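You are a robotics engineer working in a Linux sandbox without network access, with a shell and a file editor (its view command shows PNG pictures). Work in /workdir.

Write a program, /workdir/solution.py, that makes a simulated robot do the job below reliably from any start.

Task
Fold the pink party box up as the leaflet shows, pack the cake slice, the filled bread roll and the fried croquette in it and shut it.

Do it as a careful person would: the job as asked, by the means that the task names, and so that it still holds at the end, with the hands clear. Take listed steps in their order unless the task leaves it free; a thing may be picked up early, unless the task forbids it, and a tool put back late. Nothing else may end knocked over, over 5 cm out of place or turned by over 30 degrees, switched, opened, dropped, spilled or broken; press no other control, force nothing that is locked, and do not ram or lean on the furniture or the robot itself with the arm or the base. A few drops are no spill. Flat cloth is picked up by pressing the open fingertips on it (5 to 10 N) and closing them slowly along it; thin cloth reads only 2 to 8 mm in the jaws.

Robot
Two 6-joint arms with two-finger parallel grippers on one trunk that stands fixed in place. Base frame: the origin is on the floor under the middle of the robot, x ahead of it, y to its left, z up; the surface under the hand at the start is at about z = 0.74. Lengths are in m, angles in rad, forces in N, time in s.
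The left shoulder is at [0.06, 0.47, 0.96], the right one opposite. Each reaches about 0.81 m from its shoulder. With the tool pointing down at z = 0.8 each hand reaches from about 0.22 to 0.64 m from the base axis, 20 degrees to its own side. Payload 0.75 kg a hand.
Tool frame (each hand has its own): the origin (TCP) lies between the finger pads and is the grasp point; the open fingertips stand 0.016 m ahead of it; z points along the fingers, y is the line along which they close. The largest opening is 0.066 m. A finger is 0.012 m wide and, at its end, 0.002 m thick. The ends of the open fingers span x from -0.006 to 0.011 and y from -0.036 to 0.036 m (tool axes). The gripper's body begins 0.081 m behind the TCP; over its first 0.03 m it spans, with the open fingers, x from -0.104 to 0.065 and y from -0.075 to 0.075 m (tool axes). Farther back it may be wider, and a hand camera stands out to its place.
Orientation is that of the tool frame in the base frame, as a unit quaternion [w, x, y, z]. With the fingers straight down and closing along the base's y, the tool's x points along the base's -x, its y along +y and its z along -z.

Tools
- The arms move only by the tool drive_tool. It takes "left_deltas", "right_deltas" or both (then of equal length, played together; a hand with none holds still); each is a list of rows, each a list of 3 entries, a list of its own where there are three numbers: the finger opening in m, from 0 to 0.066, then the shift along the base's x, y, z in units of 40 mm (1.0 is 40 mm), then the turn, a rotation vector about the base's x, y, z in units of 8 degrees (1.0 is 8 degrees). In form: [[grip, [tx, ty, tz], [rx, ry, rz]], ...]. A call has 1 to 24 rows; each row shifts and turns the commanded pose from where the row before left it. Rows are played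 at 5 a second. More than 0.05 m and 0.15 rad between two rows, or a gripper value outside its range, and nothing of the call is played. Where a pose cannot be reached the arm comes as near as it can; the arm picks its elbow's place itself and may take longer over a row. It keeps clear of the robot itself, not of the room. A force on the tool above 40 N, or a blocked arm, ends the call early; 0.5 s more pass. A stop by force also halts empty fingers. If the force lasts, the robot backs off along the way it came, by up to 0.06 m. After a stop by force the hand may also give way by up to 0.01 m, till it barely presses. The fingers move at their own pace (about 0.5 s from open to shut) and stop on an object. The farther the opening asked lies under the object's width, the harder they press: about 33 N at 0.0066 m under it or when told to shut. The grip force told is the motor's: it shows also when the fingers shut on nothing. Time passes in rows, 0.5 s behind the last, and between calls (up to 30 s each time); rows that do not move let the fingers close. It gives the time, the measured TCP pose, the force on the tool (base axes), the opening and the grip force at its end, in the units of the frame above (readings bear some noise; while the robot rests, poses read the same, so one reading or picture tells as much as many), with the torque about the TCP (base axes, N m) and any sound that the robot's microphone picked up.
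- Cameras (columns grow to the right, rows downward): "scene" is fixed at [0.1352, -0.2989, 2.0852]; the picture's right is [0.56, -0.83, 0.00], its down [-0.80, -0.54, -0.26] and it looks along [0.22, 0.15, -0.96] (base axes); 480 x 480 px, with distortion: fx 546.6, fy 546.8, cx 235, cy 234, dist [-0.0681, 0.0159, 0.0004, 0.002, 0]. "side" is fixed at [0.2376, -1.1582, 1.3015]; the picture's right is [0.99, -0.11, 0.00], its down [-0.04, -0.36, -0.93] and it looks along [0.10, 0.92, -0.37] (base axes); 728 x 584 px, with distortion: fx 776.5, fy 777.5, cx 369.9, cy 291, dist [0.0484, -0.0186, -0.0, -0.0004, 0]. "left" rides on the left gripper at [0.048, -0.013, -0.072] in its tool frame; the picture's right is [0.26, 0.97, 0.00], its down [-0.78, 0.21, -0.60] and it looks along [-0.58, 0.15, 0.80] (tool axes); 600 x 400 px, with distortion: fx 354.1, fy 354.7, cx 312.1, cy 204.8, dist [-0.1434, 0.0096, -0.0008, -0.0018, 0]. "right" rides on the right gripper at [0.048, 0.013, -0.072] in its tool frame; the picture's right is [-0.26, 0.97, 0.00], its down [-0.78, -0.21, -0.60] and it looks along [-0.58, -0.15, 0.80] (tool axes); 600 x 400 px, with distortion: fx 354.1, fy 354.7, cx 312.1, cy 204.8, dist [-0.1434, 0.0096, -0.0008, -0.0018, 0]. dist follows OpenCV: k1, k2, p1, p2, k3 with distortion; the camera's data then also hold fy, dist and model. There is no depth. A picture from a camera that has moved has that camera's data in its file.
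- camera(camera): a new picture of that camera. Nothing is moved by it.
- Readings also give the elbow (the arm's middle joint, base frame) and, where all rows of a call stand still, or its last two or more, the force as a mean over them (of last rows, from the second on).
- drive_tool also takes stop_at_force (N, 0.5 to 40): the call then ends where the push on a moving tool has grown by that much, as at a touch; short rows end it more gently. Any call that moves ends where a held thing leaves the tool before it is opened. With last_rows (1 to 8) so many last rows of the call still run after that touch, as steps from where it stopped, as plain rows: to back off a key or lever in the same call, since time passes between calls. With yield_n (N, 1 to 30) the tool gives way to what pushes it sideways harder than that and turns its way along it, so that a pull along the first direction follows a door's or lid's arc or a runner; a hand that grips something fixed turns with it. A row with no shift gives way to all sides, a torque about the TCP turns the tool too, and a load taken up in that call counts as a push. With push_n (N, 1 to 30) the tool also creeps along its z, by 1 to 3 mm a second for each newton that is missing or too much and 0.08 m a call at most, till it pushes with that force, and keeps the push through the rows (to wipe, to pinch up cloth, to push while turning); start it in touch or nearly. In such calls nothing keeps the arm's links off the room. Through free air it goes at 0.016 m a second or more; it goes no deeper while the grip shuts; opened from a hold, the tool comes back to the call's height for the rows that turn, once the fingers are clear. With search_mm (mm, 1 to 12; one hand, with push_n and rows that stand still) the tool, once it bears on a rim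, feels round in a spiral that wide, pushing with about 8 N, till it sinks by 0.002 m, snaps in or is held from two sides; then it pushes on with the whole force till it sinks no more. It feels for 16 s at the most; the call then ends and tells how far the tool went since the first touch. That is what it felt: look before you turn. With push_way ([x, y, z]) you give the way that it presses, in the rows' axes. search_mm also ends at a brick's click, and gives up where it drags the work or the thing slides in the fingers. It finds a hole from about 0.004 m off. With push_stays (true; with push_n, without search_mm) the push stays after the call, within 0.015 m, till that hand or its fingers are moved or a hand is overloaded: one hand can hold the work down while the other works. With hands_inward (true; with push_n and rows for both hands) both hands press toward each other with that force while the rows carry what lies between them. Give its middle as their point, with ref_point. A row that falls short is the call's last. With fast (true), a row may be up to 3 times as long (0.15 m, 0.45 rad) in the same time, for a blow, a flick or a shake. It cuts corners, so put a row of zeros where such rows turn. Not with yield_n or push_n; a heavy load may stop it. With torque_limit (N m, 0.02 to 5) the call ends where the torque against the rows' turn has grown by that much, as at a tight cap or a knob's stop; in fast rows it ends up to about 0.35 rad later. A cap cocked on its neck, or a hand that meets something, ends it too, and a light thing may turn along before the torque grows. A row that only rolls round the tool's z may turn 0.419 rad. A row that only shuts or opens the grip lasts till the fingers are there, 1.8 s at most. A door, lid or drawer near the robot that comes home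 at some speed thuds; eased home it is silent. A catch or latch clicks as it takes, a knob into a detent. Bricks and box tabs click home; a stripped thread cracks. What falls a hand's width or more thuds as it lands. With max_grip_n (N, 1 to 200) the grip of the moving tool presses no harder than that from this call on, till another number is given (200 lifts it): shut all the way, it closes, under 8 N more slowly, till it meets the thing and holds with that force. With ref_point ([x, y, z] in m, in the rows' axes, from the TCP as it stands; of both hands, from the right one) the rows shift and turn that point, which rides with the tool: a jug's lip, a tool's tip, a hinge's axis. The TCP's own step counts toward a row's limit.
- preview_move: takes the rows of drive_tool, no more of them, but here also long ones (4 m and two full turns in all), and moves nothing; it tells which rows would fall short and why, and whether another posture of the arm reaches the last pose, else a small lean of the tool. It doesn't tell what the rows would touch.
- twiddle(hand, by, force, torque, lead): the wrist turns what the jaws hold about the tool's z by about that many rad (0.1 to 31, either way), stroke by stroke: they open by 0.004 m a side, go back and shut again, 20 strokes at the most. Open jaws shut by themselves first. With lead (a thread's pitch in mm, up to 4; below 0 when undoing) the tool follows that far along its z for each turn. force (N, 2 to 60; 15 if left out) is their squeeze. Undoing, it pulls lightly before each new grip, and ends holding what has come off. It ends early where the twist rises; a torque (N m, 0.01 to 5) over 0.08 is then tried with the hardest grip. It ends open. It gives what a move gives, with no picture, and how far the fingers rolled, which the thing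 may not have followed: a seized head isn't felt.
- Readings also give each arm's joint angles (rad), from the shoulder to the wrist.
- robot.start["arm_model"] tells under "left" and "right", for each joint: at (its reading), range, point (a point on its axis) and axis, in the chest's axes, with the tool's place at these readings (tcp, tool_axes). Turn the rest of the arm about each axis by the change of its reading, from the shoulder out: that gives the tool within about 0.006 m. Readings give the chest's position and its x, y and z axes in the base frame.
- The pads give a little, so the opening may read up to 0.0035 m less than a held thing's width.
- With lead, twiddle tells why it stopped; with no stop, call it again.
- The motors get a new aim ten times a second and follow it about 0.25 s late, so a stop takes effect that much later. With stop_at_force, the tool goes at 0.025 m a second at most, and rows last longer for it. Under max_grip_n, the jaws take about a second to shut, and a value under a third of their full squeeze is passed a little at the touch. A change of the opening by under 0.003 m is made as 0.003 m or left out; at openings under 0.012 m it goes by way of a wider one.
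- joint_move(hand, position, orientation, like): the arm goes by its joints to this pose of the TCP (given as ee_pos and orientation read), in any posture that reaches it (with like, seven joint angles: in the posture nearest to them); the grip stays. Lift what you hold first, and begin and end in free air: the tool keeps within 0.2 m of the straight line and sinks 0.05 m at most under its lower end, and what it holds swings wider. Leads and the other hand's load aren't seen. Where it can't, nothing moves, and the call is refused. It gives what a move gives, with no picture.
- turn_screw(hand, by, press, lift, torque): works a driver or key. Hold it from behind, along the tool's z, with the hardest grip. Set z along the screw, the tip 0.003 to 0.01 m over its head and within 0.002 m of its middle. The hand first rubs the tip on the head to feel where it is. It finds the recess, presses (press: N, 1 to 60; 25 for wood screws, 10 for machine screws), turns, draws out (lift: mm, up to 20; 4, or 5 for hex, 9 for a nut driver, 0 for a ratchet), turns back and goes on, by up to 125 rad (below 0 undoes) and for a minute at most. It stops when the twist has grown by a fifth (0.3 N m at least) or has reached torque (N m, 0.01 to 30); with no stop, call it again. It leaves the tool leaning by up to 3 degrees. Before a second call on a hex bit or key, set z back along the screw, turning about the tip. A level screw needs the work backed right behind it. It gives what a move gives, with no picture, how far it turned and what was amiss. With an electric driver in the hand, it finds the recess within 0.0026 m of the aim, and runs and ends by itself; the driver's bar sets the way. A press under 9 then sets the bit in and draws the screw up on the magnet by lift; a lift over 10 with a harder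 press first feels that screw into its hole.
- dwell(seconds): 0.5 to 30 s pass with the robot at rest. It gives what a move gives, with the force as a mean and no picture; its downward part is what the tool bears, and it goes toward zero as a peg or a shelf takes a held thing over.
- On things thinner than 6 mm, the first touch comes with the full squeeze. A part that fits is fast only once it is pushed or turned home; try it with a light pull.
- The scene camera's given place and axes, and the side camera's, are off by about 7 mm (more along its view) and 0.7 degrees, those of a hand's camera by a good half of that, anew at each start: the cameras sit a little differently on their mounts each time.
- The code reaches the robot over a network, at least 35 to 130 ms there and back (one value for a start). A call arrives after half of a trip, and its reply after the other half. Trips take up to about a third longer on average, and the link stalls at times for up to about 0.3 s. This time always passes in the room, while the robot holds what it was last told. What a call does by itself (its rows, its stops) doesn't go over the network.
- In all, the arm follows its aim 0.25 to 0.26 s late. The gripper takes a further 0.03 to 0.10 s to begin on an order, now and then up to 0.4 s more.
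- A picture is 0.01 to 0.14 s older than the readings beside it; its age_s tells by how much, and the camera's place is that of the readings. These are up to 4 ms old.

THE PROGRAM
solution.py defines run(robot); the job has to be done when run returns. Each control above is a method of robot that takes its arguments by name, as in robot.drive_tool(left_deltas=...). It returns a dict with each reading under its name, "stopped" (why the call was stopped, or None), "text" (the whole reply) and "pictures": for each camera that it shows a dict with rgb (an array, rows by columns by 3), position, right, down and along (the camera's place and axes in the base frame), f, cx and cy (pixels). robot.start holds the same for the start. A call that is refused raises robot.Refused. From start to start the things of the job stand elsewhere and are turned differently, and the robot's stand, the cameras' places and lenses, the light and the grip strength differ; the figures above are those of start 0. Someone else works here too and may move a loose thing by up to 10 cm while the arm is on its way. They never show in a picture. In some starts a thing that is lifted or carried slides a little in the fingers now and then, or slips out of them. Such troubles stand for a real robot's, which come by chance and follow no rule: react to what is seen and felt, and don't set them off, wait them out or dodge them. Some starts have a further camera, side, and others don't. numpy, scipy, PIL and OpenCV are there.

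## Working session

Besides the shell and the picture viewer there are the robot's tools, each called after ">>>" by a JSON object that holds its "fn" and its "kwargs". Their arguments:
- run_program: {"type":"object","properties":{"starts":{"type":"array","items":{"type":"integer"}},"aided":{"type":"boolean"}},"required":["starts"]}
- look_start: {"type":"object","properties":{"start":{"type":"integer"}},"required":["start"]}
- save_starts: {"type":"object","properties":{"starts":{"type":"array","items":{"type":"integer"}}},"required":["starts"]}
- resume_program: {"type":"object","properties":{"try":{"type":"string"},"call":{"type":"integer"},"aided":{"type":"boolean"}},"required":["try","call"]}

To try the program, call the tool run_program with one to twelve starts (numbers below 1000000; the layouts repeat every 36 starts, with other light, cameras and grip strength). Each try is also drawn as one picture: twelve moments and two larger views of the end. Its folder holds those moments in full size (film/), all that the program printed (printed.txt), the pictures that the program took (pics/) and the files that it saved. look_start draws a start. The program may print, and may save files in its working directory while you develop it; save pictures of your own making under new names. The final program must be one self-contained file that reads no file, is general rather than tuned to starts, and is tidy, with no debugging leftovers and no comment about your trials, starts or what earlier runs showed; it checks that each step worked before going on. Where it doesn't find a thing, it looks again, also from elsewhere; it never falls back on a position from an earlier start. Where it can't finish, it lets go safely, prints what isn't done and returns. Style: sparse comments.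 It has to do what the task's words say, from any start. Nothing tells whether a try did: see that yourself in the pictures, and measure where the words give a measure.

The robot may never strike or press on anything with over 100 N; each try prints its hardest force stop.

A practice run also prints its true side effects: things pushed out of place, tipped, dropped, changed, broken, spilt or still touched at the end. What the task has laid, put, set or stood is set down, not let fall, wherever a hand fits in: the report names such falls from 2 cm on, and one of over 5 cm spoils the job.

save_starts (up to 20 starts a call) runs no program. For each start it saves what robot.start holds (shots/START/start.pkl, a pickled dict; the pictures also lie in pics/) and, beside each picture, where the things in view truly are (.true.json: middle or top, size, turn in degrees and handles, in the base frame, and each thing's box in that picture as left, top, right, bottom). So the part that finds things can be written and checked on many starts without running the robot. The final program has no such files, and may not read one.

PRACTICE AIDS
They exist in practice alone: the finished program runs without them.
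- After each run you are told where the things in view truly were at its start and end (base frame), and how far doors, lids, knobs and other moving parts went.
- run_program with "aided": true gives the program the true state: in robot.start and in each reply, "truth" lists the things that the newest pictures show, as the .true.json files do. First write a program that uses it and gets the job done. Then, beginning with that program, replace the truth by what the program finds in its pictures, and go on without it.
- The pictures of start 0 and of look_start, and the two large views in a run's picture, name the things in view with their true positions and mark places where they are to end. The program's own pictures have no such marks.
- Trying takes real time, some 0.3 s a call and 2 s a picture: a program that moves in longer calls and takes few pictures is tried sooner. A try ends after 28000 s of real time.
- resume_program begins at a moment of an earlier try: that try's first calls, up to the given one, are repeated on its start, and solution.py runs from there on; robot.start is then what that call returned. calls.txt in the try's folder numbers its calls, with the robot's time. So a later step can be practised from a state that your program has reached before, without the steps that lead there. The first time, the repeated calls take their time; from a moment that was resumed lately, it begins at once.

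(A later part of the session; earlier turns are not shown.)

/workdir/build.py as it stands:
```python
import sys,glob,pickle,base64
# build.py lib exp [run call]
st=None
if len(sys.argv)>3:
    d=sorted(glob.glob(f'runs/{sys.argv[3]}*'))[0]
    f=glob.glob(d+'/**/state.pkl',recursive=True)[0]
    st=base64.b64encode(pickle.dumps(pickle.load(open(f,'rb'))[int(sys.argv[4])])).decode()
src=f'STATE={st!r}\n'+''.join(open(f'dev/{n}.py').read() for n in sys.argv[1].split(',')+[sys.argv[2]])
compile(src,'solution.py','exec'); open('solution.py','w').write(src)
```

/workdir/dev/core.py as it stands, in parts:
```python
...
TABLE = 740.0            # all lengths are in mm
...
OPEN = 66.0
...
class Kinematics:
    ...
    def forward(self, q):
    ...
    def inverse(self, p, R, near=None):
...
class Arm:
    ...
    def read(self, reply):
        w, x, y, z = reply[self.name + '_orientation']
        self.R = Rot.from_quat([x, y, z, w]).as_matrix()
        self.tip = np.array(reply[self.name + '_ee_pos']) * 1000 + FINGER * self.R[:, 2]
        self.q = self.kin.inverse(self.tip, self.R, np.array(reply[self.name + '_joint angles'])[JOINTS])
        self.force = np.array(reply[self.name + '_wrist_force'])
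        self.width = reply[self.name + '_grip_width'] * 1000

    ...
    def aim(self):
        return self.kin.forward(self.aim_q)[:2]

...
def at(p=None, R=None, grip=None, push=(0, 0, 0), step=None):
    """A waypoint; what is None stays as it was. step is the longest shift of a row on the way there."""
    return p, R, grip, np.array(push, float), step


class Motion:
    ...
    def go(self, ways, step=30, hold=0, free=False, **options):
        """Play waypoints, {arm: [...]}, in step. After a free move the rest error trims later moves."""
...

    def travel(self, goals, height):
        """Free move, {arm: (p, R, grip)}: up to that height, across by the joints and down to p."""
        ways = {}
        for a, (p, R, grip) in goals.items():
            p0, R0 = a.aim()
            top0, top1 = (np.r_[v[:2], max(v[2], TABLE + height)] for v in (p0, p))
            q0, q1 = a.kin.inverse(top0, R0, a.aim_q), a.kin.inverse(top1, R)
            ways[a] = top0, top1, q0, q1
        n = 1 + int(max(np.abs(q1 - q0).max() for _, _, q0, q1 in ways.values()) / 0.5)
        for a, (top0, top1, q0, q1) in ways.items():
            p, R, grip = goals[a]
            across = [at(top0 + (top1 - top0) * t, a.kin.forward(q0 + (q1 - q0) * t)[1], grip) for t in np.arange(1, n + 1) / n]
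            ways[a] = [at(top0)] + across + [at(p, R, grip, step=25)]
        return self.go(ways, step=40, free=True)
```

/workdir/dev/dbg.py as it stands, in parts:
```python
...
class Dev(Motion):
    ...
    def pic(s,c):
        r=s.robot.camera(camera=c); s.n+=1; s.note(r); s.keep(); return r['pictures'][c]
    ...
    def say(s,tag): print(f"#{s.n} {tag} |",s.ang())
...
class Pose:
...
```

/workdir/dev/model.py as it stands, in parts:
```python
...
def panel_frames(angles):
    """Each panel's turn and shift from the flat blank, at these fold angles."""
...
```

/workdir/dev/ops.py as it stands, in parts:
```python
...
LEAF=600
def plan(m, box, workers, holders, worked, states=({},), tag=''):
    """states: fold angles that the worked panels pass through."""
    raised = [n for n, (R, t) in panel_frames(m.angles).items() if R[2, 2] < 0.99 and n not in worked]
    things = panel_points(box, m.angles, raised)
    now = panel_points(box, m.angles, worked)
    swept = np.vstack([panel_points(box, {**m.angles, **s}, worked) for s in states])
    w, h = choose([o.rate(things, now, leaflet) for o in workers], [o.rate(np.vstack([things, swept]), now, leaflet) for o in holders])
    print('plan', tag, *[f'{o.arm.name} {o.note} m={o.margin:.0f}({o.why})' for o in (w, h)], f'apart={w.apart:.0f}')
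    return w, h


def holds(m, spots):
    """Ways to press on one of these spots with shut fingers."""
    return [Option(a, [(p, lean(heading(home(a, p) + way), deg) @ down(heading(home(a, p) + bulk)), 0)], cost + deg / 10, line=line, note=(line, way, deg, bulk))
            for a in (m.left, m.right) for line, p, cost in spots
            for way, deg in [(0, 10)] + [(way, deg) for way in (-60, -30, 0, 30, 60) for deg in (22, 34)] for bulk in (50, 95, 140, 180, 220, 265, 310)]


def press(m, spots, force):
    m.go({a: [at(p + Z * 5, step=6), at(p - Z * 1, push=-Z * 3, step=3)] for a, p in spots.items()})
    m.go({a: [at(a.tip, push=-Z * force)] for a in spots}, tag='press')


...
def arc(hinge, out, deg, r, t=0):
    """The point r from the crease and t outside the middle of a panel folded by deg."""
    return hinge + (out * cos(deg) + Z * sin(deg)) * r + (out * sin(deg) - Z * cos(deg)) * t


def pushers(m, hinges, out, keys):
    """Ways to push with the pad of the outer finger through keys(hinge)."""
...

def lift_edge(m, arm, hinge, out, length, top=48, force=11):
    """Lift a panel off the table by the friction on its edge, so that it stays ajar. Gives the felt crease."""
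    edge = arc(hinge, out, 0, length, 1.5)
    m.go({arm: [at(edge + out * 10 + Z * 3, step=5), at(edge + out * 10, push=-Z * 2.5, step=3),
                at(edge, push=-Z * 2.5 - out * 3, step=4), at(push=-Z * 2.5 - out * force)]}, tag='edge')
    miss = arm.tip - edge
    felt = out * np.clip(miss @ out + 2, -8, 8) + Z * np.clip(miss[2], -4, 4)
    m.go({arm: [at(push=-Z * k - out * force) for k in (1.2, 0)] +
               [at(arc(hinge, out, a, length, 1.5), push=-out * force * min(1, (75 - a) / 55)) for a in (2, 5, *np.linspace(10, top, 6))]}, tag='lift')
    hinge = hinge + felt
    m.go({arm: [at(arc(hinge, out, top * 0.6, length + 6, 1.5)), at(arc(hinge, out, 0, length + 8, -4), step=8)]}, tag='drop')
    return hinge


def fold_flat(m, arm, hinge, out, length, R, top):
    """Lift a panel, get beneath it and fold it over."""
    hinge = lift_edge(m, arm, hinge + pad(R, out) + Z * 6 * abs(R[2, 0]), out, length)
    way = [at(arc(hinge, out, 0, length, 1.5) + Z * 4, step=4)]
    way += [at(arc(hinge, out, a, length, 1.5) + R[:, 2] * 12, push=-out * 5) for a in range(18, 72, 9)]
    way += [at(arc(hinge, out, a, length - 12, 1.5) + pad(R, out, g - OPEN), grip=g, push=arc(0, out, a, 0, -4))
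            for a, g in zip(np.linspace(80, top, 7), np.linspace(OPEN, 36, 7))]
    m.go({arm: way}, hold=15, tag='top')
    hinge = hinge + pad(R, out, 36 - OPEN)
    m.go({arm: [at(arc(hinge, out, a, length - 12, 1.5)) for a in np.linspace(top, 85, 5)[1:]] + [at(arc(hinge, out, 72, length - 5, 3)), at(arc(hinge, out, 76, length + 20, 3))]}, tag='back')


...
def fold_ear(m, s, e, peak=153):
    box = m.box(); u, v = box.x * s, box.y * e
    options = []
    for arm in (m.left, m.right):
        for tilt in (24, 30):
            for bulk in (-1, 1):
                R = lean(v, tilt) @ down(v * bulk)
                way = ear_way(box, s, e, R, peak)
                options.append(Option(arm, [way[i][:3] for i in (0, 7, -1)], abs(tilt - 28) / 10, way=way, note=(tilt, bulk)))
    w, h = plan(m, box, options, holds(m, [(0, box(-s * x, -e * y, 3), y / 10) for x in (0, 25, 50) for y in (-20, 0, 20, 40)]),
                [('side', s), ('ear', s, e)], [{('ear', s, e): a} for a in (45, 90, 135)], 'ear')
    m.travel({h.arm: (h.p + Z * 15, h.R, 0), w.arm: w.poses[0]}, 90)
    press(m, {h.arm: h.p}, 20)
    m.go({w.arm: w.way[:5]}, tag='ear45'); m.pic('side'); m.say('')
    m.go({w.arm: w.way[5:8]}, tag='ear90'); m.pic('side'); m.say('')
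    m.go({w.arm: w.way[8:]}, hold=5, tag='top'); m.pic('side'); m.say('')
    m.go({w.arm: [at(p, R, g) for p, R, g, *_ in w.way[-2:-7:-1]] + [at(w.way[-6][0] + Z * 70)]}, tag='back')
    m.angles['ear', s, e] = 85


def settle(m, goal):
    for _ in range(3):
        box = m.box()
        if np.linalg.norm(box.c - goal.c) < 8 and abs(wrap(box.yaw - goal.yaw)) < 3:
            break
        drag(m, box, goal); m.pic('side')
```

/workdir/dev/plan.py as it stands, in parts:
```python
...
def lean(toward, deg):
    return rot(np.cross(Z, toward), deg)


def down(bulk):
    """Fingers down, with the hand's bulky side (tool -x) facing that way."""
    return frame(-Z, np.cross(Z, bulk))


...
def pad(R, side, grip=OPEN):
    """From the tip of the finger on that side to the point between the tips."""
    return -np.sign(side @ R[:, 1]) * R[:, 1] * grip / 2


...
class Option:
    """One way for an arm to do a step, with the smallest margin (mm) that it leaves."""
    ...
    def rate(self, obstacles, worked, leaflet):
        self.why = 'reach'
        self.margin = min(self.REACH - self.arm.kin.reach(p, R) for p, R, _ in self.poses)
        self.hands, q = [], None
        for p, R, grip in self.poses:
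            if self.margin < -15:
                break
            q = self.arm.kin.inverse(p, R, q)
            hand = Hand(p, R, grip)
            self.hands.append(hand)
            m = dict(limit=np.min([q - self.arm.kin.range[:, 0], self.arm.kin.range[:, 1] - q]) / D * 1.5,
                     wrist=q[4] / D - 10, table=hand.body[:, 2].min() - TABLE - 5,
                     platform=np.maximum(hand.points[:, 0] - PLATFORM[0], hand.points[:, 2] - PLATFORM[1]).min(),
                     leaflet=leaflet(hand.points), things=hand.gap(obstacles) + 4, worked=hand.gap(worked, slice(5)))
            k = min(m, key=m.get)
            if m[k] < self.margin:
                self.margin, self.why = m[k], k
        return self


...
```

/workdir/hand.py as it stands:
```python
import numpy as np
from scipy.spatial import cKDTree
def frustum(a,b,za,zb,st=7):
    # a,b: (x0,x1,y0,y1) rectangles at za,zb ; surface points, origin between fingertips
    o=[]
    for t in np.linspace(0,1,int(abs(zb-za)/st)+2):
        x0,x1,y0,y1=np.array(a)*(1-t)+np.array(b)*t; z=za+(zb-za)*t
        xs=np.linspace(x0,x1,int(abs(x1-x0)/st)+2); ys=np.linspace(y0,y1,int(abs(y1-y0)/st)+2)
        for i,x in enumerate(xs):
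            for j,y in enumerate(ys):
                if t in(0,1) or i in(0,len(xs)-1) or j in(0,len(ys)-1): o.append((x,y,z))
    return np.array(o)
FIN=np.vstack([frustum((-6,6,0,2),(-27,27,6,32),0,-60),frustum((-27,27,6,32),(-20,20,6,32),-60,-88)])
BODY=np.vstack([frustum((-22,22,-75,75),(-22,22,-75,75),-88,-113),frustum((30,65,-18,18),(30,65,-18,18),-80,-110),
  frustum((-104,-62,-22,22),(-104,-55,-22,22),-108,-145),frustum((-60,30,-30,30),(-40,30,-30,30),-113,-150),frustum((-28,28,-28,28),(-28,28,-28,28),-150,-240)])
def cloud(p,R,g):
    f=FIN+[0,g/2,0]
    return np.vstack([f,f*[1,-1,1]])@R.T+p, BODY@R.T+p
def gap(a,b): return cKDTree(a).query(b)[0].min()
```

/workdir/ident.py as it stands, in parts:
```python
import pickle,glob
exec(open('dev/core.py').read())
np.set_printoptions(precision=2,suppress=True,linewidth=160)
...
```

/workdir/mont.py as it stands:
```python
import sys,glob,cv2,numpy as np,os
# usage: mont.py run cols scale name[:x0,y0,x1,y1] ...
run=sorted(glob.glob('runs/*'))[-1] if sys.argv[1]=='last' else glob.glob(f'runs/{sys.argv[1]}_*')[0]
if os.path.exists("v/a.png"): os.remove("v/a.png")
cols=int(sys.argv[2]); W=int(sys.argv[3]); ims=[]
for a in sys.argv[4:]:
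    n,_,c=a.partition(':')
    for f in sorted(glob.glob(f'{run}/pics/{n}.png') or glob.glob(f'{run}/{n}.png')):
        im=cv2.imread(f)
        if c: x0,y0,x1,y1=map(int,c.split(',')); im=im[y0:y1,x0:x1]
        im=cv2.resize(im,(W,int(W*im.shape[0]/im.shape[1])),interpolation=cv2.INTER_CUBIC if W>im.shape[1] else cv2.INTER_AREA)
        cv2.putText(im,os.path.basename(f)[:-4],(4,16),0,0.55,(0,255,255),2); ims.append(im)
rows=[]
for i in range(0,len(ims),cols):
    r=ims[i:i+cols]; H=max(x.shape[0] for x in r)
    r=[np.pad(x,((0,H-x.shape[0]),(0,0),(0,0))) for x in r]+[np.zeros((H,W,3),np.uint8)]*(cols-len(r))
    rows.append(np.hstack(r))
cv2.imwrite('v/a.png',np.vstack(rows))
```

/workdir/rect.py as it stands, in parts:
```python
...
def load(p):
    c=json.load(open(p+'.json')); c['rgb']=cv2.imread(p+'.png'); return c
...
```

```bash
cd /workdir && python3 - <<'E'
s=open('dev/core.py').read()
a=s.index('    def travel(')
s=s[:a]+'''    def travel(self, goals, height, aside=90):
        """Free move, {arm: (p, R, grip)}: up to that height and toward the arm's own side, across by the joints, and back in."""
        ways, ends = {}, {}
        for a, (p, R, grip) in goals.items():
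            p0, R0 = a.aim()
            top0, top1 = (np.r_[v[:2], max(v[2], TABLE + height)] for v in (p0, p))
            wide0, wide1 = (v + Y * a.side * np.clip(aside + 160 - v[1] * a.side, 0, aside) for v in (top0, top1))
            ways[a] = [at(top0, step=25), at(wide0)], [at(top1), at(p, R, grip, step=25)]
            ends[a] = wide0, wide1, a.kin.inverse(wide0, R0, a.aim_q), a.kin.inverse(wide1, R)
        n = 1 + int(max(np.abs(q1 - q0).max() for _, _, q0, q1 in ends.values()) / 0.5)
        for a, (p0, p1, q0, q1) in ends.items():
            across = [at(p0 + (p1 - p0) * t, a.kin.forward(q0 + (q1 - q0) * t)[1], goals[a][2]) for t in np.arange(1, n + 1) / n]
            ways[a] = ways[a][0] + across + ways[a][1]
        return self.go(ways, step=40, free=True)
'''
open('dev/core.py','w').write(s)
s=open('dev/ops.py').read()
s=s.replace("push=-out * force * min(1, (75 - a) / 55)) for a in (2, 5, *np.linspace(10, top, 6))]","push=-out * force) for a in (2, 6, *np.linspace(14, top, 4))]").replace("top=48, force=11","top=42, force=11")
s=s.replace("way = [at(arc(hinge, out, 0, length, 1.5) + Z * 4, step=4)]","way = [at(arc(hinge, out, 0, length + 6, 1.5) + Z * 2, step=4), at(arc(hinge, out, 0, length - 1, 1.5) + Z * 2, push=-out * 3, step=4)]")
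s=s.replace("    m.go({w.arm: w.way[:5]}, tag='ear45'); m.pic('side'); m.say('')\n    m.go({w.arm: w.way[5:8]}, tag='ear90'); m.pic('side'); m.say('')\n    m.go({w.arm: w.way[8:]}, hold=5, tag='top'); m.pic('side'); m.say('')\n","    m.pic('side'); m.go({w.arm: w.way}, hold=5, tag='top')\n")
s=s.replace("    print('plan', tag,","    if hasattr(m,'mapping'): raise StopIteration((w,h))\n    print('plan', tag,")
open('dev/ops.py','w').write(s)
E
cat > fmap.py <<'E'
# fmap.py libs 'angles' 'op' xs ys yaws [leaf]
import sys,pickle
STATE=None
for n in ['core','model','dbg']+sys.argv[1].split(','): exec(open(f'dev/{n}.py').read())
class M(Motion):
    mapping=True
    def __init__(s): super().__init__(None,pickle.load(open('shots/0/start.pkl','rb')))
    def box(s): return s.pose
m=M(); S={('side',1):70,('side',-1):70}; BE={('ear',1,1):85,('ear',-1,1):85}; FE={('ear',1,-1):85,('ear',-1,-1):85}
m.angles=eval(sys.argv[2]); xs,ys,yaws=(eval(a) for a in sys.argv[4:7])
if len(sys.argv)>7: LEAF=float(sys.argv[7])
print(sys.argv[3])
for yaw in yaws:
    for x in xs:
        o=[]
        for y in ys:
            m.pose=Pose(x,y,yaw)
            try: eval(sys.argv[3])
            except StopIteration as e:
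                w,h=e.args[0]; o.append(f"{w.arm.name[0]}{w.margin:3.0f}{w.why[:3]}/{h.margin:3.0f}{h.why[:3]}/{w.apart:3.0f}")
            except TypeError: o.append('        -        ')
        print(f'{yaw:4d} {x}',' | '.join(o))
E
time (python3 fmap.py plan,ops 'S|BE' 'fold_ear(m,1,-1)' 350,380,410 0,40,80,120 -15,0,12 > v/f1.txt & python3 fmap.py plan,ops 'S|BE' 'fold_ear(m,-1,-1)' 350,380,410 0,40,80,120 -15,0,12 > v/f2.txt; wait); cat v/f1.txt v/f2.txt
(python3 fmap.py plan,ops 'S' 'fold_ear(m,1,1)' 350,380,410 0,40,80,120 -15,0,12 > v/f1.txt & python3 fmap.py plan,ops 'S' 'fold_ear(m,-1,1)' 350,380,410 0,40,80,120 -15,0,12 > v/f2.txt; wait); cat v/f1.txt v/f2.txt
```

```text
fold_ear(m,1,-1)
 -15 350 r 12wri/ 17thi/ 14 | r 15wri/ 14thi/ 18 | r 19wri/ 15thi/ 16 | r 21lim/ 16thi/ 15
 -15 380 r 15wri/ 14thi/ 18 | r 18wri/ 14thi/ 17 | r 22wri/ 16thi/ 15 | r 18wri/ 16thi/ 22
 -15 410 r 19wri/ 14thi/ 17 | r 15wri/ 16thi/ 22 | r 18wri/ 16thi/ 22 | r 13lim/ 16thi/ 22
   0 350 r 19wri/ 14thi/ 23 | r 20wri/ 16thi/ 15 | r 22wri/ 14wri/ 17 | r 17lim/ 18thi/ 18
   0 380 r 22wri/ 16thi/ 16 | r 24wri/ 17thi/ 18 | r 21lim/ 16wri/ 19 | r  9lim/ 19thi/ 19
   0 410 r 24wor/ 17thi/ 18 | r 24lim/ 17thi/ 19 | r 14lim/ 17thi/ 18 | r -7rea/ 19thi/ 20
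  12 350 r 24wor/ 15thi/ 30 | r 24wor/ 15thi/ 31 | r 19lim/ 14wri/ 23 | r  5rea/ 13thi/ 22
  12 380 r 24wor/ 14thi/ 31 | r 20lim/ 16thi/ 15 | r 11lim/ 15thi/ 17 | r-14rea/ 14thi/ 18
  12 410 r 19lim/ 15thi/ 16 | r 11lim/ 15thi/ 17 | r -8rea/ 14thi/ 18 |         -        
fold_ear(m,-1,-1)
 -15 350         -         |         -         |         -         |         -        
 -15 380 r -7pla/ 17thi/ 18 | r -7pla/ 16thi/ 18 | r -7pla/ 15thi/ 18 | r -7pla/ 12thi/ 17
 -15 410 r  5wri/ 16thi/ 18 | r  7wri/ 15thi/ 18 | r 11wri/ 13thi/ 17 | r 16wri/ 18thi/  9
   0 350 r -1pla/ 20thi/ 18 | r -1pla/ 20thi/ 18 | r -1pla/ 20thi/ 18 | r -1pla/ 19thi/ 18
   0 380 r 11wri/ 20thi/ 18 | r 10wri/ 20thi/ 18 | r 15wri/ 18thi/ 20 | r 18wri/ 19thi/ 20
   0 410 r 14wri/ 17thi/ 21 | r 16wri/ 18thi/ 20 | r 18wri/ 18thi/ 20 | r 17lim/ 19thi/ 19
  12 350 r 18wri/ 19thi/ 16 | r 18wri/ 19thi/ 16 | r 18wri/ 20thi/ 16 | r 20wri/ 20thi/ 17
  12 380 r 21wri/ 19thi/ 16 | r 21wri/ 20thi/ 16 | r 22wri/ 20thi/ 17 | r 23lim/ 20thi/ 18
  12 410 r 24wor/ 17lim/ 16 | r 24wor/ 20thi/ 17 | r 24wor/ 20thi/ 18 | r 17lim/ 20thi/ 18
fold_ear(m,1,1)
 -15 350 l 24wor/ 20thi/ 22 | l 24wor/ 22thi/ 20 | l 24wor/ 22wri/ 24 | l 24wor/ 19pla/ 22
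 -15 380 l 23lim/ 24pla/ 23 | l 24wor/ 23thi/ 24 | l 24wor/ 21lim/ 20 | l 24wor/ 20lim/ 35
 -15 410 l 14lim/ 25thi/ 22 | l 21lim/ 23lim/ 23 | l 23lea/ 21lim/ 28 | l 23lea/ 20lim/ 55
   0 350 l 22wri/ 21thi/ 19 | l 20wri/ 20thi/ 20 | l 19wri/ 20thi/ 28 | l 20wri/ 20thi/ 40
   0 380 l 22wri/ 21thi/ 24 | l 22wri/ 21thi/ 26 | l 22wri/ 21thi/ 26 | l 23wri/ 18lim/ 38
   0 410 l 24wor/ 20thi/ 23 | l 24wor/ 21thi/ 24 | l 24wor/ 20lim/ 24 | l 24wor/ 20lim/ 56
  12 350 l 14wri/ 28tab/ 22 | l 12wri/ 26lim/ 21 | l 11wri/ 23wri/ 21 | l 12wri/ 20lim/ 30
  12 380 l 17wri/ 26thi/ 22 | l 15wri/ 22lim/ 22 | l 14wri/ 22lim/ 21 | l 14wri/ 19thi/ 41
  12 410 l 21wri/ 24thi/ 23 | l 19wri/ 22wri/ 22 | l 18wri/ 20lim/ 23 | l 17wri/ 17lim/ 35
fold_ear(m,-1,1)
 -15 350 l 21wri/ 19thi/ 19 | l 22wri/ 24thi/ 23 | l 23wri/ 20lim/ 22 | l 24wri/ 21lim/ 28
 -15 380 l 24wri/ 22wri/ 23 | l 24wor/ 24thi/ 24 | l 24wor/ 22lim/ 21 | l 24wor/ 20lim/ 37
 -15 410 l 24wor/ 26thi/ 20 | l 24wor/ 19lim/ 23 | l 24wor/ 20lim/ 26 | l 24wor/ 18lim/ 52
   0 350 l -1pla/ 20thi/ 23 | l -1pla/ 19thi/ 26 | l -1pla/ 23wri/ 26 | l -1pla/ 21lim/ 37
   0 380 l 11wri/ 20thi/ 21 | l 12wri/ 22wri/ 32 | l 14wri/ 22lim/ 21 | l 16wri/ 19lim/ 30
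   0 410 l 14wri/ 20thi/ 20 | l 15wri/ 22wri/ 20 | l 16wri/ 22lim/ 28 | l 18wri/ 16thi/ 22
  12 350 l -8pla/ 22thi/ 27 | l -8pla/ 20wri/ 22 | l -8pla/ 21lim/ 23 | l -8pla/ 20lim/ 26
  12 380 l -3pla/ 21lim/ 27 | l -3pla/ 22wri/ 22 | l -3pla/ 22lim/ 18 | l -3pla/ 20lim/ 35
  12 410 l  6wri/ 21thi/ 22 | l  5wri/ 22lim/ 21 | l  7wri/ 21lim/ 35 | l 10wri/ 16lim/ 43
real	1m47.067s
user	3m26.975s
sys	0m0.284s
```

```bash
cd /workdir && cat >> dev/ops.py <<'E'


def on_roll(box, x, angles, r):
    """The point on the inner wall's outer face, r from its crease."""
    R, t = panel_frames(dict(zip(('front', 'top', 'inner'), angles)))['inner']
    return box(*(R @ (x, -131.5 - r, 0) + t))


def raise_front(m):
    box = m.box(); out = -box.y
    states = [dict(front=70, top=25, inner=25)]
    w, h = plan(m, box, pushers(m, [(0, box(0, -128, 1.5), 0)], out, lambda c: [(arc(c, out, 0, 70), OPEN), (on_roll(box, 0, (70, 25, 25), 45), OPEN)]),
                holds(m, [(0, box(x, y, 3), abs(x) / 10 + y / 10) for x in (-30, 0, 30) for y in (0, 20, 40)]), ['front', 'top', 'inner'], states, 'front')
    m.travel({h.arm: (h.p + Z * 15, h.R, 0), w.arm: (w.p + Z * 15, w.R, OPEN)}, 90)
    press(m, {h.arm: h.p}, 20); m.pic('side')
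    arm, R = w.arm, w.R
    hinge = lift_edge(m, arm, w.hinge + pad(R, out) + Z * 6 * abs(R[2, 0]), out, 60, top=52)
    shift = hinge - w.hinge
    way = [at(arc(hinge, out, 0, 66, 1.5) + Z * 2, step=4), at(arc(hinge, out, 0, 58, 1.5) + Z * 2, push=-out * 2, step=4)]
    way += [at(on_roll(box, 0, a, 56.5) + shift + R[:, 2] * 12, push=-out * 2) for a in
            ((3, 10, 10), (8, 15, 15), (15, 19, 19), (25, 22, 22), (37, 24, 24))]
    way += [at(on_roll(box, 0, a, 44) + shift, push=-out * 2) for a in ((50, 25, 25), (62, 26, 26), (72, 27, 27), (82, 28, 28))]
    m.go({arm: way}, hold=2, tag='top')
    m.go({arm: [at(on_roll(box, 0, a, 44) + shift) for a in ((62, 22, 22), (45, 16, 16))] + [at(on_roll(box, 0, (30, 10, 10), 70) + shift + Z * 20)]}, tag='back')


def roll_way(box, R):
    out = -box.y
    way = []
    for a in ((30, 8, 8), (40, 14, 14), (52, 19, 19), (64, 23, 23), (76, 27, 27), (86, 32, 32), (90, 39, 39), (90, 46, 46), (90, 54, 54), (90, 62, 62), (90, 70, 70), (90, 78, 78), (90, 84, 84)):
        p = on_roll(box, 0, a, 56.5) - Z * 21 + out * 11 if sum(a) < 112 else on_roll(box, 0, a, 35) + out * 2 * (sum(a) < 180) + Z * 6 * abs(R[2, 0])
        grip = min(OPEN, (box(0, -68, 0) - p) @ out + np.interp(sum(a), (180, 245), (30, 0)) if sum(a) > 170 else OPEN)
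        way.append(at(p - pad(R, out, grip), R, grip, push=arc(0, out, min(sum(a), 190), 0, -np.interp(sum(a), (60, 180, 230), (1, 5, 3)))))
    return [at(way[0][0] + out * 20, R, OPEN)] + way


def roll_front(m):
    box = m.box()
    options = []
    for arm in (m.left, m.right):
        for tilt in (-20, -10, 0, 10, 20):
            for bulk in (-1, 1):
                R = lean(box.x, tilt) @ down(box.x * bulk)
                way = roll_way(box, R)
                options.append(Option(arm, [way[i][:3] for i in (0, 8, -1)], abs(tilt) / 10, way=way, note=(tilt, bulk), REACH=570))
    w, h = plan(m, box, options, holds(m, [(0, box(x, y, 3), abs(x) / 10 + y / 10) for x in (-30, 0, 30) for y in (20, 35, 50)]),
                ['front', 'top', 'inner', ('ear', 1, -1), ('ear', -1, -1)], [dict(front=90, top=45, inner=45)], 'roll')
    m.travel({h.arm: (h.p + Z * 15, h.R, 0), w.arm: w.poses[0]}, 125)
    press(m, {h.arm: h.p}, 20); m.pic('side')
    for a, b in ((0, 6), (6, 9), (9, 12), (12, 14)):
        m.go({w.arm: w.way[a:b]}, tag=f'roll{b}'); m.pic('side'); m.say('')
    for f in (8, 15):
        m.go({w.arm: [at(box(0, -63, 26), grip=0)]}, hold=6, max_grip_n=f, tag='squeeze'); m.pic('side'); m.say('')
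    m.go({w.arm: [at(grip=30)]}, hold=3, max_grip_n=200, tag='open'); m.pic('side'); m.say('')
E
cat > dev/t.py <<'E'
def job(m):
    m.angles={('side',1):68,('side',-1):68}
    for s,e in (1,1),(-1,1),(1,-1),(-1,-1): fold_ear(m,s,e)
    raise_front(m); roll_front(m)
E
python3 dry.py plan,ops t 392 55 2 | grep -v 'fin='
cat > dev/e8.py <<'E'
def job(m):
    m.angles['side',1]=67; m.angles['ear',1,1]=84
    m.pic('side'); settle(m,Pose(392,55,2))
    for s,e in (-1,1),(1,-1),(-1,-1): fold_ear(m,s,e); m.pic('side')
    raise_front(m); m.pic('side'); m.say('end')
E
python3 build.py core,model,dbg,plan,ops e8 032 64
```

```text
plan ear left (30, -1) m=22(wrist) right (0, 30, 22, 220) m=21(things) apart=24
1 None 28 rows l.lim=10 l.reach=604
plan ear left (30, 1) m=12(wrist) right (0, 30, 34, 95) m=22(wrist) apart=20
plan ear right (30, -1) m=23(limit) left (0, -30, 22, 310) m=18(things) apart=18
11 None 33 rows r.far=525
12 None 4 rows l.body=12('side', -1)
13 press 4 rows l.body=12('side', -1)
15 back 8 rows HH=15
plan ear right (30, -1) m=13(wrist) left (0, -60, 22, 310) m=20(things) apart=18
plan front right (0, -10, 17, 1) m=14(wrist) left (0, -60, 22, 265) m=18(things) apart=15
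27 top 13 rows HH=2
28 back 6 rows HH=12
plan roll right (-20, -1) m=24(wrist) left (0, -30, 34, 50) m=10(things) apart=20
29 None 44 rows l.lim=-15
34 roll12 3 rows HH=17
35 roll14 2 rows HH=16
calls 38
```

>>> {"fn": "resume_program", "kwargs": {"try": "032_start0", "call": 64, "aided": true}}

```text
start 0: the program ran to its end; ended at 211 s after 42 calls; force stops 0; side effects: cajita is still touched; picture: runs/033_start0/film.png
truly, at the start (base frame, m): pink party box middle [0.442, 0.023, 0.741], turned 6.0 degrees; cake slice middle [0.299, -0.232, 0.754], turned -64.0 degrees; pink party box inside top [0.442, 0.025, 0.743], turned 6.0 degrees; filled bread roll middle [0.508, -0.228, 0.754], turned -114.0 degrees; fried croquette middle [0.609, -0.286, 0.75], turned 136.0 degrees; pink party box left side middle [0.332, 0.012, 0.741], turned to -0.0 degrees (shut 90.0, open 0.0); pink party box inner wall middle [0.459, -0.136, 0.741], turned to -0.0 degrees (shut 90.0, open 0.0); pink party box left front ear middle [0.342, -0.08, 0.741], turned to -0.0 degrees (shut 90.0, open 0.0); pink party box left back ear middle [0.322, 0.104, 0.741], turned to 0.0 degrees (shut 90.0, open 0.0); pink party box wall top middle [0.455, -0.104, 0.741], turned to -0.0 degrees (shut 90.0, open 0.0); pink party box front wall middle [0.452, -0.072, 0.741], turned to -0.0 degrees (shut 90.0, open 0.0); pink party box back wall middle [0.432, 0.119, 0.741], turned to -0.0 degrees (shut 90.0, open 0.0); pink party box left lid wing middle [0.324, 0.201, 0.741], turned to 0.0 degrees (shut 90.0, open 0.0); pink party box lid middle [0.422, 0.209, 0.741], turned to -0.0 degrees (shut 90.0, open 0.0); pink party box right side middle [0.552, 0.035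, 0.741], turned to -0.0 degrees (shut 90.0, open 0.0); pink party box right front ear middle [0.562, -0.057, 0.741], turned to -0.0 degrees (shut 90.0, open 0.0)
truly, at the end (base frame, m): pink party box middle [0.387, 0.057, 0.741], turned 3.0 degrees; cake slice middle [0.299, -0.232, 0.754], turned -64.0 degrees; pink party box inside top [0.387, 0.058, 0.743], turned 3.0 degrees; filled bread roll middle [0.508, -0.228, 0.754], turned -114.0 degrees; fried croquette middle [0.609, -0.286, 0.75], turned 136.0 degrees; pink party box inner wall middle [0.393, -0.071, 0.81], turned to 10.4 degrees (shut 90.0, open 0.0); pink party box back wall middle [0.382, 0.152, 0.741], turned to 0.0 degrees (shut 90.0, open 0.0); pink party box right back ear middle [0.449, 0.127, 0.78], turned to 83.4 degrees (shut 90.0, open 0.0); pink party box left back ear middle [0.318, 0.119, 0.779], turned to 84.9 degrees (shut 90.0, open 0.0); pink party box right side middle [0.48, 0.061, 0.768], turned to 67.2 degrees (shut 90.0, open 0.0); pink party box wall top middle [0.393, -0.056, 0.782], turned to 11.1 degrees (shut 90.0, open 0.0); pink party box left side middle [0.295, 0.052, 0.769], turned to 67.8 degrees (shut 90.0, open 0.0); pink party box right front ear middle [0.456, -0.006, 0.78], turned to 84.8 degrees (shut 90.0, open 0.0); pink party box front wall middle [0.391, -0.032, 0.761], turned to 40.9 degrees (shut 90.0, open 0.0); pink party box left front ear middle [0.325, -0.009, 0.779], turned to 91.0 degrees (shut 90.0, open 0.0); pink party box lid middle [0.378, 0.243, 0.741], turned to -0.0 degrees (shut 90.0, open 0.0)
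truly, parts that move: pink party box left side turns from 90 (shut) to 0 (open) degrees: -0 at the start, -0 to 137.7 on the way, 67.8 at the end; pink party box inner wall turns from 90 (shut) to 0 (open) degrees: -0 at the start, -0 to 20.5 on the way, 10.4 at the end; pink party box left front ear turns from 90 (shut) to 0 (open) degrees: -0 at the start, -6 to 170.8 on the way, 91 at the end; pink party box left back ear turns from 90 (shut) to 0 (open) degrees: 0 at the start, -5.9 to 160.1 on the way, 84.9 at the end; pink party box wall top turns from 90 (shut) to 0 (open) degrees: -0 at the start, -0 to 22.8 on the way, 11.1 at the end; pink party box front wall turns from 90 (shut) to 0 (open) degrees: -0 at the start, -0 to 86.5 on the way, 40.9 at the end; pink party box back wall turns from 90 (shut) to 0 (open) degrees: -0 at the start, -0 to -0 on the way, 0 at the end; pink party box left lid wing turns from 90 (shut) to 0 (open) degrees: 0 at the start, 0 to 0 on the way, 0 at the end
#69 press l: e=[0 0 0] F=[-2  0 14] g=0 r: e=[0 1 0] F=[-10  -9  11] g=0 | lbe=-1 lfe=-1 rbe=84 rfe=-1 box=404,87,11
#70 drag l: e=[1 1 0] F=[-1 -2 12] g=0 r: e=[5 0 1] F=[ 0 -1  0] g=0 | lbe=-1 lfe=-1 rbe=83 rfe=-1 box=389,54,3
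#71 up l: e=[2 0 2] F=[ 1 -3 -4] g=0 r: e=[6 2 4] F=[ 3  2 -4] g=0 | lbe=-1 lfe=-1 ls=77 rbe=83 rfe=-1 box=390,54,3
plan ear left (30, 1) m=11(wrist) right (0, 30, 34, 95) m=22(wrist) apart=20
#76 press r: e=[0 0 0] F=[-8 -7 25] g=0 | lbe=-1 lfe=-1 ls=77 rbe=83 rfe=-1 rs=67 box=390,55,3
#78 top l: e=[-7 -8  1] F=[1 2 0] g=40 | lbe=160 lfe=-1 ls=67 rbe=83 rfe=-1 rs=67 box=390,55,3
#79 back l: e=[ 4  1 -1] F=[-1  0 -4] g=40 | lbe=85 lfe=-1 ls=67 rbe=83 rfe=-1 rs=67 box=390,55,3
plan ear right (30, -1) m=23(limit) left (0, -60, 22, 265) m=18(things) apart=16
#84 press l: e=[ 0  0 -1] F=[ 1  0 28] g=0 | lbe=85 lfe=-1 ls=67 rbe=83 rfe=-1 rs=67 box=389,50,3
#86 top r: e=[11 -5  3] F=[-10  -7   2] g=40 | lbe=85 lfe=-1 ls=67 rbe=83 rfe=160 rs=67 box=389,50,3
#87 back r: e=[ 6 -6 -2] F=[ 0 -1 -4] g=40 | lbe=85 lfe=-1 ls=67 rbe=83 rfe=85 rs=67 box=389,50,3
plan ear right (30, -1) m=14(wrist) left (0, -60, 22, 310) m=22(things) apart=18
#91 press l: e=[0 0 0] F=[-2 -1 25] g=0 | lbe=85 lfe=-1 ls=67 rbe=83 rfe=85 rs=67 box=388,53,3
#93 top r: e=[-12   8   3] F=[3 3 0] g=40 | lbe=85 lfe=171 ls=68 rbe=83 rfe=85 rs=67 box=388,53,3
#94 back r: e=[ 5 -1  1] F=[-1 -1 -4] g=40 | lbe=85 lfe=91 ls=68 rbe=83 rfe=85 rs=67 box=388,53,3
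plan front right (0, -10, 17, 1) m=13(wrist) left (0, -60, 22, 265) m=18(things) apart=14
#99 press l: e=[ 0  0 -1] F=[-3  0 24] g=0 | lbe=85 lfe=91 ls=68 rbe=83 rfe=85 rs=67 box=387,57,3
#101 edge r: e=[1 0 2] F=[  1 -11  -2] g=66 | lbe=85 lfe=91 ls=68 rbe=83 rfe=85 rs=67 box=387,57,3
#102 lift r: e=[-6 14  9] F=[ 0 -3 -4] g=65 | iw=8 lbe=85 lfe=91 ls=68 rbe=83 rfe=85 rs=67 wt=8 box=387,57,3
#103 drop r: e=[ 2 -1  1] F=[-1  1  3] g=65 | iw=8 lbe=85 lfe=91 ls=68 rbe=83 rfe=85 rs=67 wt=8 box=387,57,3
#104 top r: e=[-1  3  3] F=[ -5 -11   1] g=66 | fw=86 iw=20 lbe=85 lfe=91 ls=68 rbe=83 rfe=92 rs=67 wt=23 box=387,57,3
#105 back r: e=[ 4 -3 -1] F=[ 5  7 -2] g=65 | fw=41 iw=10 lbe=85 lfe=91 ls=68 rbe=83 rfe=85 rs=67 wt=11 box=387,57,3
#106 end | fw=41 iw=10 lbe=85 lfe=91 ls=68 rbe=83 rfe=85 rs=67 wt=11 box=387,57,3
```

```bash
cd /workdir && python3 - <<'E'
s=open('dev/plan.py').read()
s=s.replace("        self.hands, q = [], None\n","""        self.hands, q = [], None
        if self.margin > -15:
            q = self.arm.kin.inverse(self.p + Z * 90 + Y * 90 * self.arm.side, self.R)
            room = np.min([q - self.arm.kin.range[:, 0], self.arm.kin.range[:, 1] - q]) / D * 1.5 + 10
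            if room < self.margin:
                self.margin, self.why = room, 'wide'
""")
open('dev/plan.py','w').write(s)
E
cat > dev/e8.py <<'E'
def job(m):
    m.angles.update(front=41,top=11,inner=10)
    m.pic('side')
    roll_front(m); m.pic('side'); m.say('end')
E
python3 build.py core,model,dbg,plan,ops e8 033 106
```

```text
(no output)
```

>>> {"fn": "resume_program", "kwargs": {"try": "033_start0", "call": 106, "aided": true}}

```text
start 0: the program ran to its end; ended at 242 s after 21 calls; force stops 0; side effects: cajita front is still touched; cajita back is still touched; cajita inner is still touched; picture: runs/034_start0/film.png
truly, at the start (base frame, m): pink party box middle [0.442, 0.023, 0.741], turned 6.0 degrees; cake slice middle [0.299, -0.232, 0.754], turned -64.0 degrees; pink party box inside top [0.442, 0.025, 0.743], turned 6.0 degrees; filled bread roll middle [0.508, -0.228, 0.754], turned -114.0 degrees; fried croquette middle [0.609, -0.286, 0.75], turned 136.0 degrees; pink party box left side middle [0.332, 0.012, 0.741], turned to -0.0 degrees (shut 90.0, open 0.0); pink party box inner wall middle [0.459, -0.136, 0.741], turned to -0.0 degrees (shut 90.0, open 0.0); pink party box left front ear middle [0.342, -0.08, 0.741], turned to -0.0 degrees (shut 90.0, open 0.0); pink party box left back ear middle [0.322, 0.104, 0.741], turned to 0.0 degrees (shut 90.0, open 0.0); pink party box wall top middle [0.455, -0.104, 0.741], turned to -0.0 degrees (shut 90.0, open 0.0); pink party box front wall middle [0.452, -0.072, 0.741], turned to -0.0 degrees (shut 90.0, open 0.0); pink party box back wall middle [0.432, 0.119, 0.741], turned to -0.0 degrees (shut 90.0, open 0.0); pink party box left lid wing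 middle [0.324, 0.201, 0.741], turned to 0.0 degrees (shut 90.0, open 0.0); pink party box lid middle [0.422, 0.209, 0.741], turned to -0.0 degrees (shut 90.0, open 0.0); pink party box right side middle [0.552, 0.035, 0.741], turned to -0.0 degrees (shut 90.0, open 0.0); pink party box right front ear middle [0.562, -0.057, 0.741], turned to -0.0 degrees (shut 90.0, open 0.0)
truly, at the end (base frame, m): pink party box middle [0.371, 0.101, 0.742], turned 2.0 degrees; cake slice middle [0.299, -0.232, 0.754], turned -64.0 degrees; pink party box inside top [0.371, 0.103, 0.743], turned 2.0 degrees; filled bread roll middle [0.508, -0.228, 0.754], turned -114.0 degrees; fried croquette middle [0.609, -0.286, 0.75], turned 136.0 degrees; pink party box wall top middle [0.375, -0.011, 0.782], turned to 15.4 degrees (shut 90.0, open 0.0); pink party box inner wall middle [0.376, -0.023, 0.812], turned to 13.3 degrees (shut 90.0, open 0.0); pink party box back wall middle [0.367, 0.197, 0.741], turned to -0.0 degrees (shut 90.0, open 0.0); pink party box front wall middle [0.374, 0.012, 0.761], turned to 40.6 degrees (shut 90.0, open 0.0); pink party box lid middle [0.363, 0.287, 0.742], turned to 0.0 degrees (shut 90.0, open 0.0); pink party box left back ear middle [0.303, 0.164, 0.779], turned to 84.7 degrees (shut 90.0, open 0.0); pink party box right front ear middle [0.439, 0.038, 0.78], turned to 84.5 degrees (shut 90.0, open 0.0); pink party box left front ear middle [0.308, 0.036, 0.779], turned to 90.7 degrees (shut 90.0, open 0.0); pink party box left lid wing middle [0.265, 0.286, 0.742], turned to 0.0 degrees (shut 90.0, open 0.0); pink party box right back ear middle [0.434, 0.17, 0.78], turned to 83.2 degrees (shut 90.0, open 0.0); pink party box right lid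 wing middle [0.461, 0.294, 0.742], turned to 0.0 degrees (shut 90.0, open 0.0)
truly, parts that move: pink party box left side turns from 90 (shut) to 0 (open) degrees: -0 at the start, -0 to 77.5 on the way, 67.8 at the end; pink party box inner wall turns from 90 (shut) to 0 (open) degrees: -0 at the start, -0 to 22.1 on the way, 13.3 at the end; pink party box left front ear turns from 90 (shut) to 0 (open) degrees: -0 at the start, -0.7 to 170.8 on the way, 90.7 at the end; pink party box left back ear turns from 90 (shut) to 0 (open) degrees: 0 at the start, -0.8 to 160.1 on the way, 84.7 at the end; pink party box wall top turns from 90 (shut) to 0 (open) degrees: -0 at the start, -0 to 28.8 on the way, 15.4 at the end; pink party box front wall turns from 90 (shut) to 0 (open) degrees: -0 at the start, -0 to 86.5 on the way, 40.6 at the end; pink party box back wall turns from 90 (shut) to 0 (open) degrees: -0 at the start, -0 to -0 on the way, -0 at the end; pink party box left lid wing turns from 90 (shut) to 0 (open) degrees: 0 at the start, 0 to 0 on the way, 0 at the end
plan roll right (-10, -1) m=15(worked) left (0, -30, 34, 50) m=5(things) apart=20
#109 !! left hand out of reach, approached as far as the arm can: row 16 (row 16: joint 6 at its end (1 is at the shoulder); short by 0.022 m and 0.017 rad)
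#111 press l: e=[-21  59  -1] F=[ 4 -5  4] g=0 | iw=10 lbe=85 lfe=91 ls=68 rbe=83 rs=67 wt=11 box=371,100,2
#113 roll6 r: e=[-13   0   0] F=[-5 -8  0] g=65 | fw=39 iw=10 lbe=85 lfe=91 ls=68 rbe=83 rfe=84 wt=11 box=371,101,2
#114  | fw=39 iw=10 lbe=85 lfe=91 ls=68 rbe=83 rfe=84 wt=11 box=371,101,2
#115 roll9 r: e=[-12 -12  -9] F=[-5 -8  0] g=65 | fw=39 iw=10 lbe=85 lfe=91 ls=68 rbe=83 rfe=84 wt=11 box=371,101,2
#116  | fw=39 iw=10 lbe=85 lfe=91 ls=68 rbe=83 rfe=84 wt=11 box=371,101,2
#117 roll12 r: e=[ -7 -11  -1] F=[2 1 2] g=39 | fw=44 iw=12 lbe=85 lfe=91 ls=68 rbe=83 rfe=84 wt=13 box=371,101,2
#118  | fw=44 iw=12 lbe=85 lfe=91 ls=68 rbe=83 rfe=84 wt=13 box=371,101,2
#119 roll14 r: e=[ -8 -12   1] F=[3 8 0] g=18 | fw=34 iw=22 lbe=85 lfe=91 ls=68 rbe=83 rfe=84 wt=26 box=371,101,2
#120  | fw=34 iw=22 lbe=85 lfe=91 ls=68 rbe=83 rfe=84 wt=26 box=371,101,2
#121 squeeze r: e=[-8 -7  5] F=[ 4  9 -3] g=12 | fw=36 iw=21 lbe=85 lfe=91 ls=68 rbe=83 rfe=84 wt=26 box=371,101,2
#122  | fw=36 iw=21 lbe=85 lfe=91 ls=68 rbe=83 rfe=84 wt=26 box=371,101,2
#123 squeeze r: e=[-8 -7  7] F=[ 4 10  0] g=11 | fw=38 iw=17 lbe=85 lfe=91 ls=68 rbe=83 rfe=84 wt=29 box=371,101,2
#124  | fw=38 iw=17 lbe=85 lfe=91 ls=68 rbe=83 rfe=84 wt=29 box=371,101,2
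#125 open r: e=[ -6 -10   6] F=[4 9 0] g=30 | fw=41 iw=13 lbe=85 lfe=91 ls=68 rbe=83 rfe=84 wt=15 box=371,101,2
#126  | fw=41 iw=13 lbe=85 lfe=91 ls=68 rbe=83 rfe=84 wt=15 box=371,101,2
#127 end | fw=41 iw=13 lbe=85 lfe=91 ls=68 rbe=83 rfe=84 wt=15 box=371,101,2
```

```bash
cd /workdir && python3 mont.py last 3 450 '*_side:270,230,500,410'
```

```text
(no output)
```

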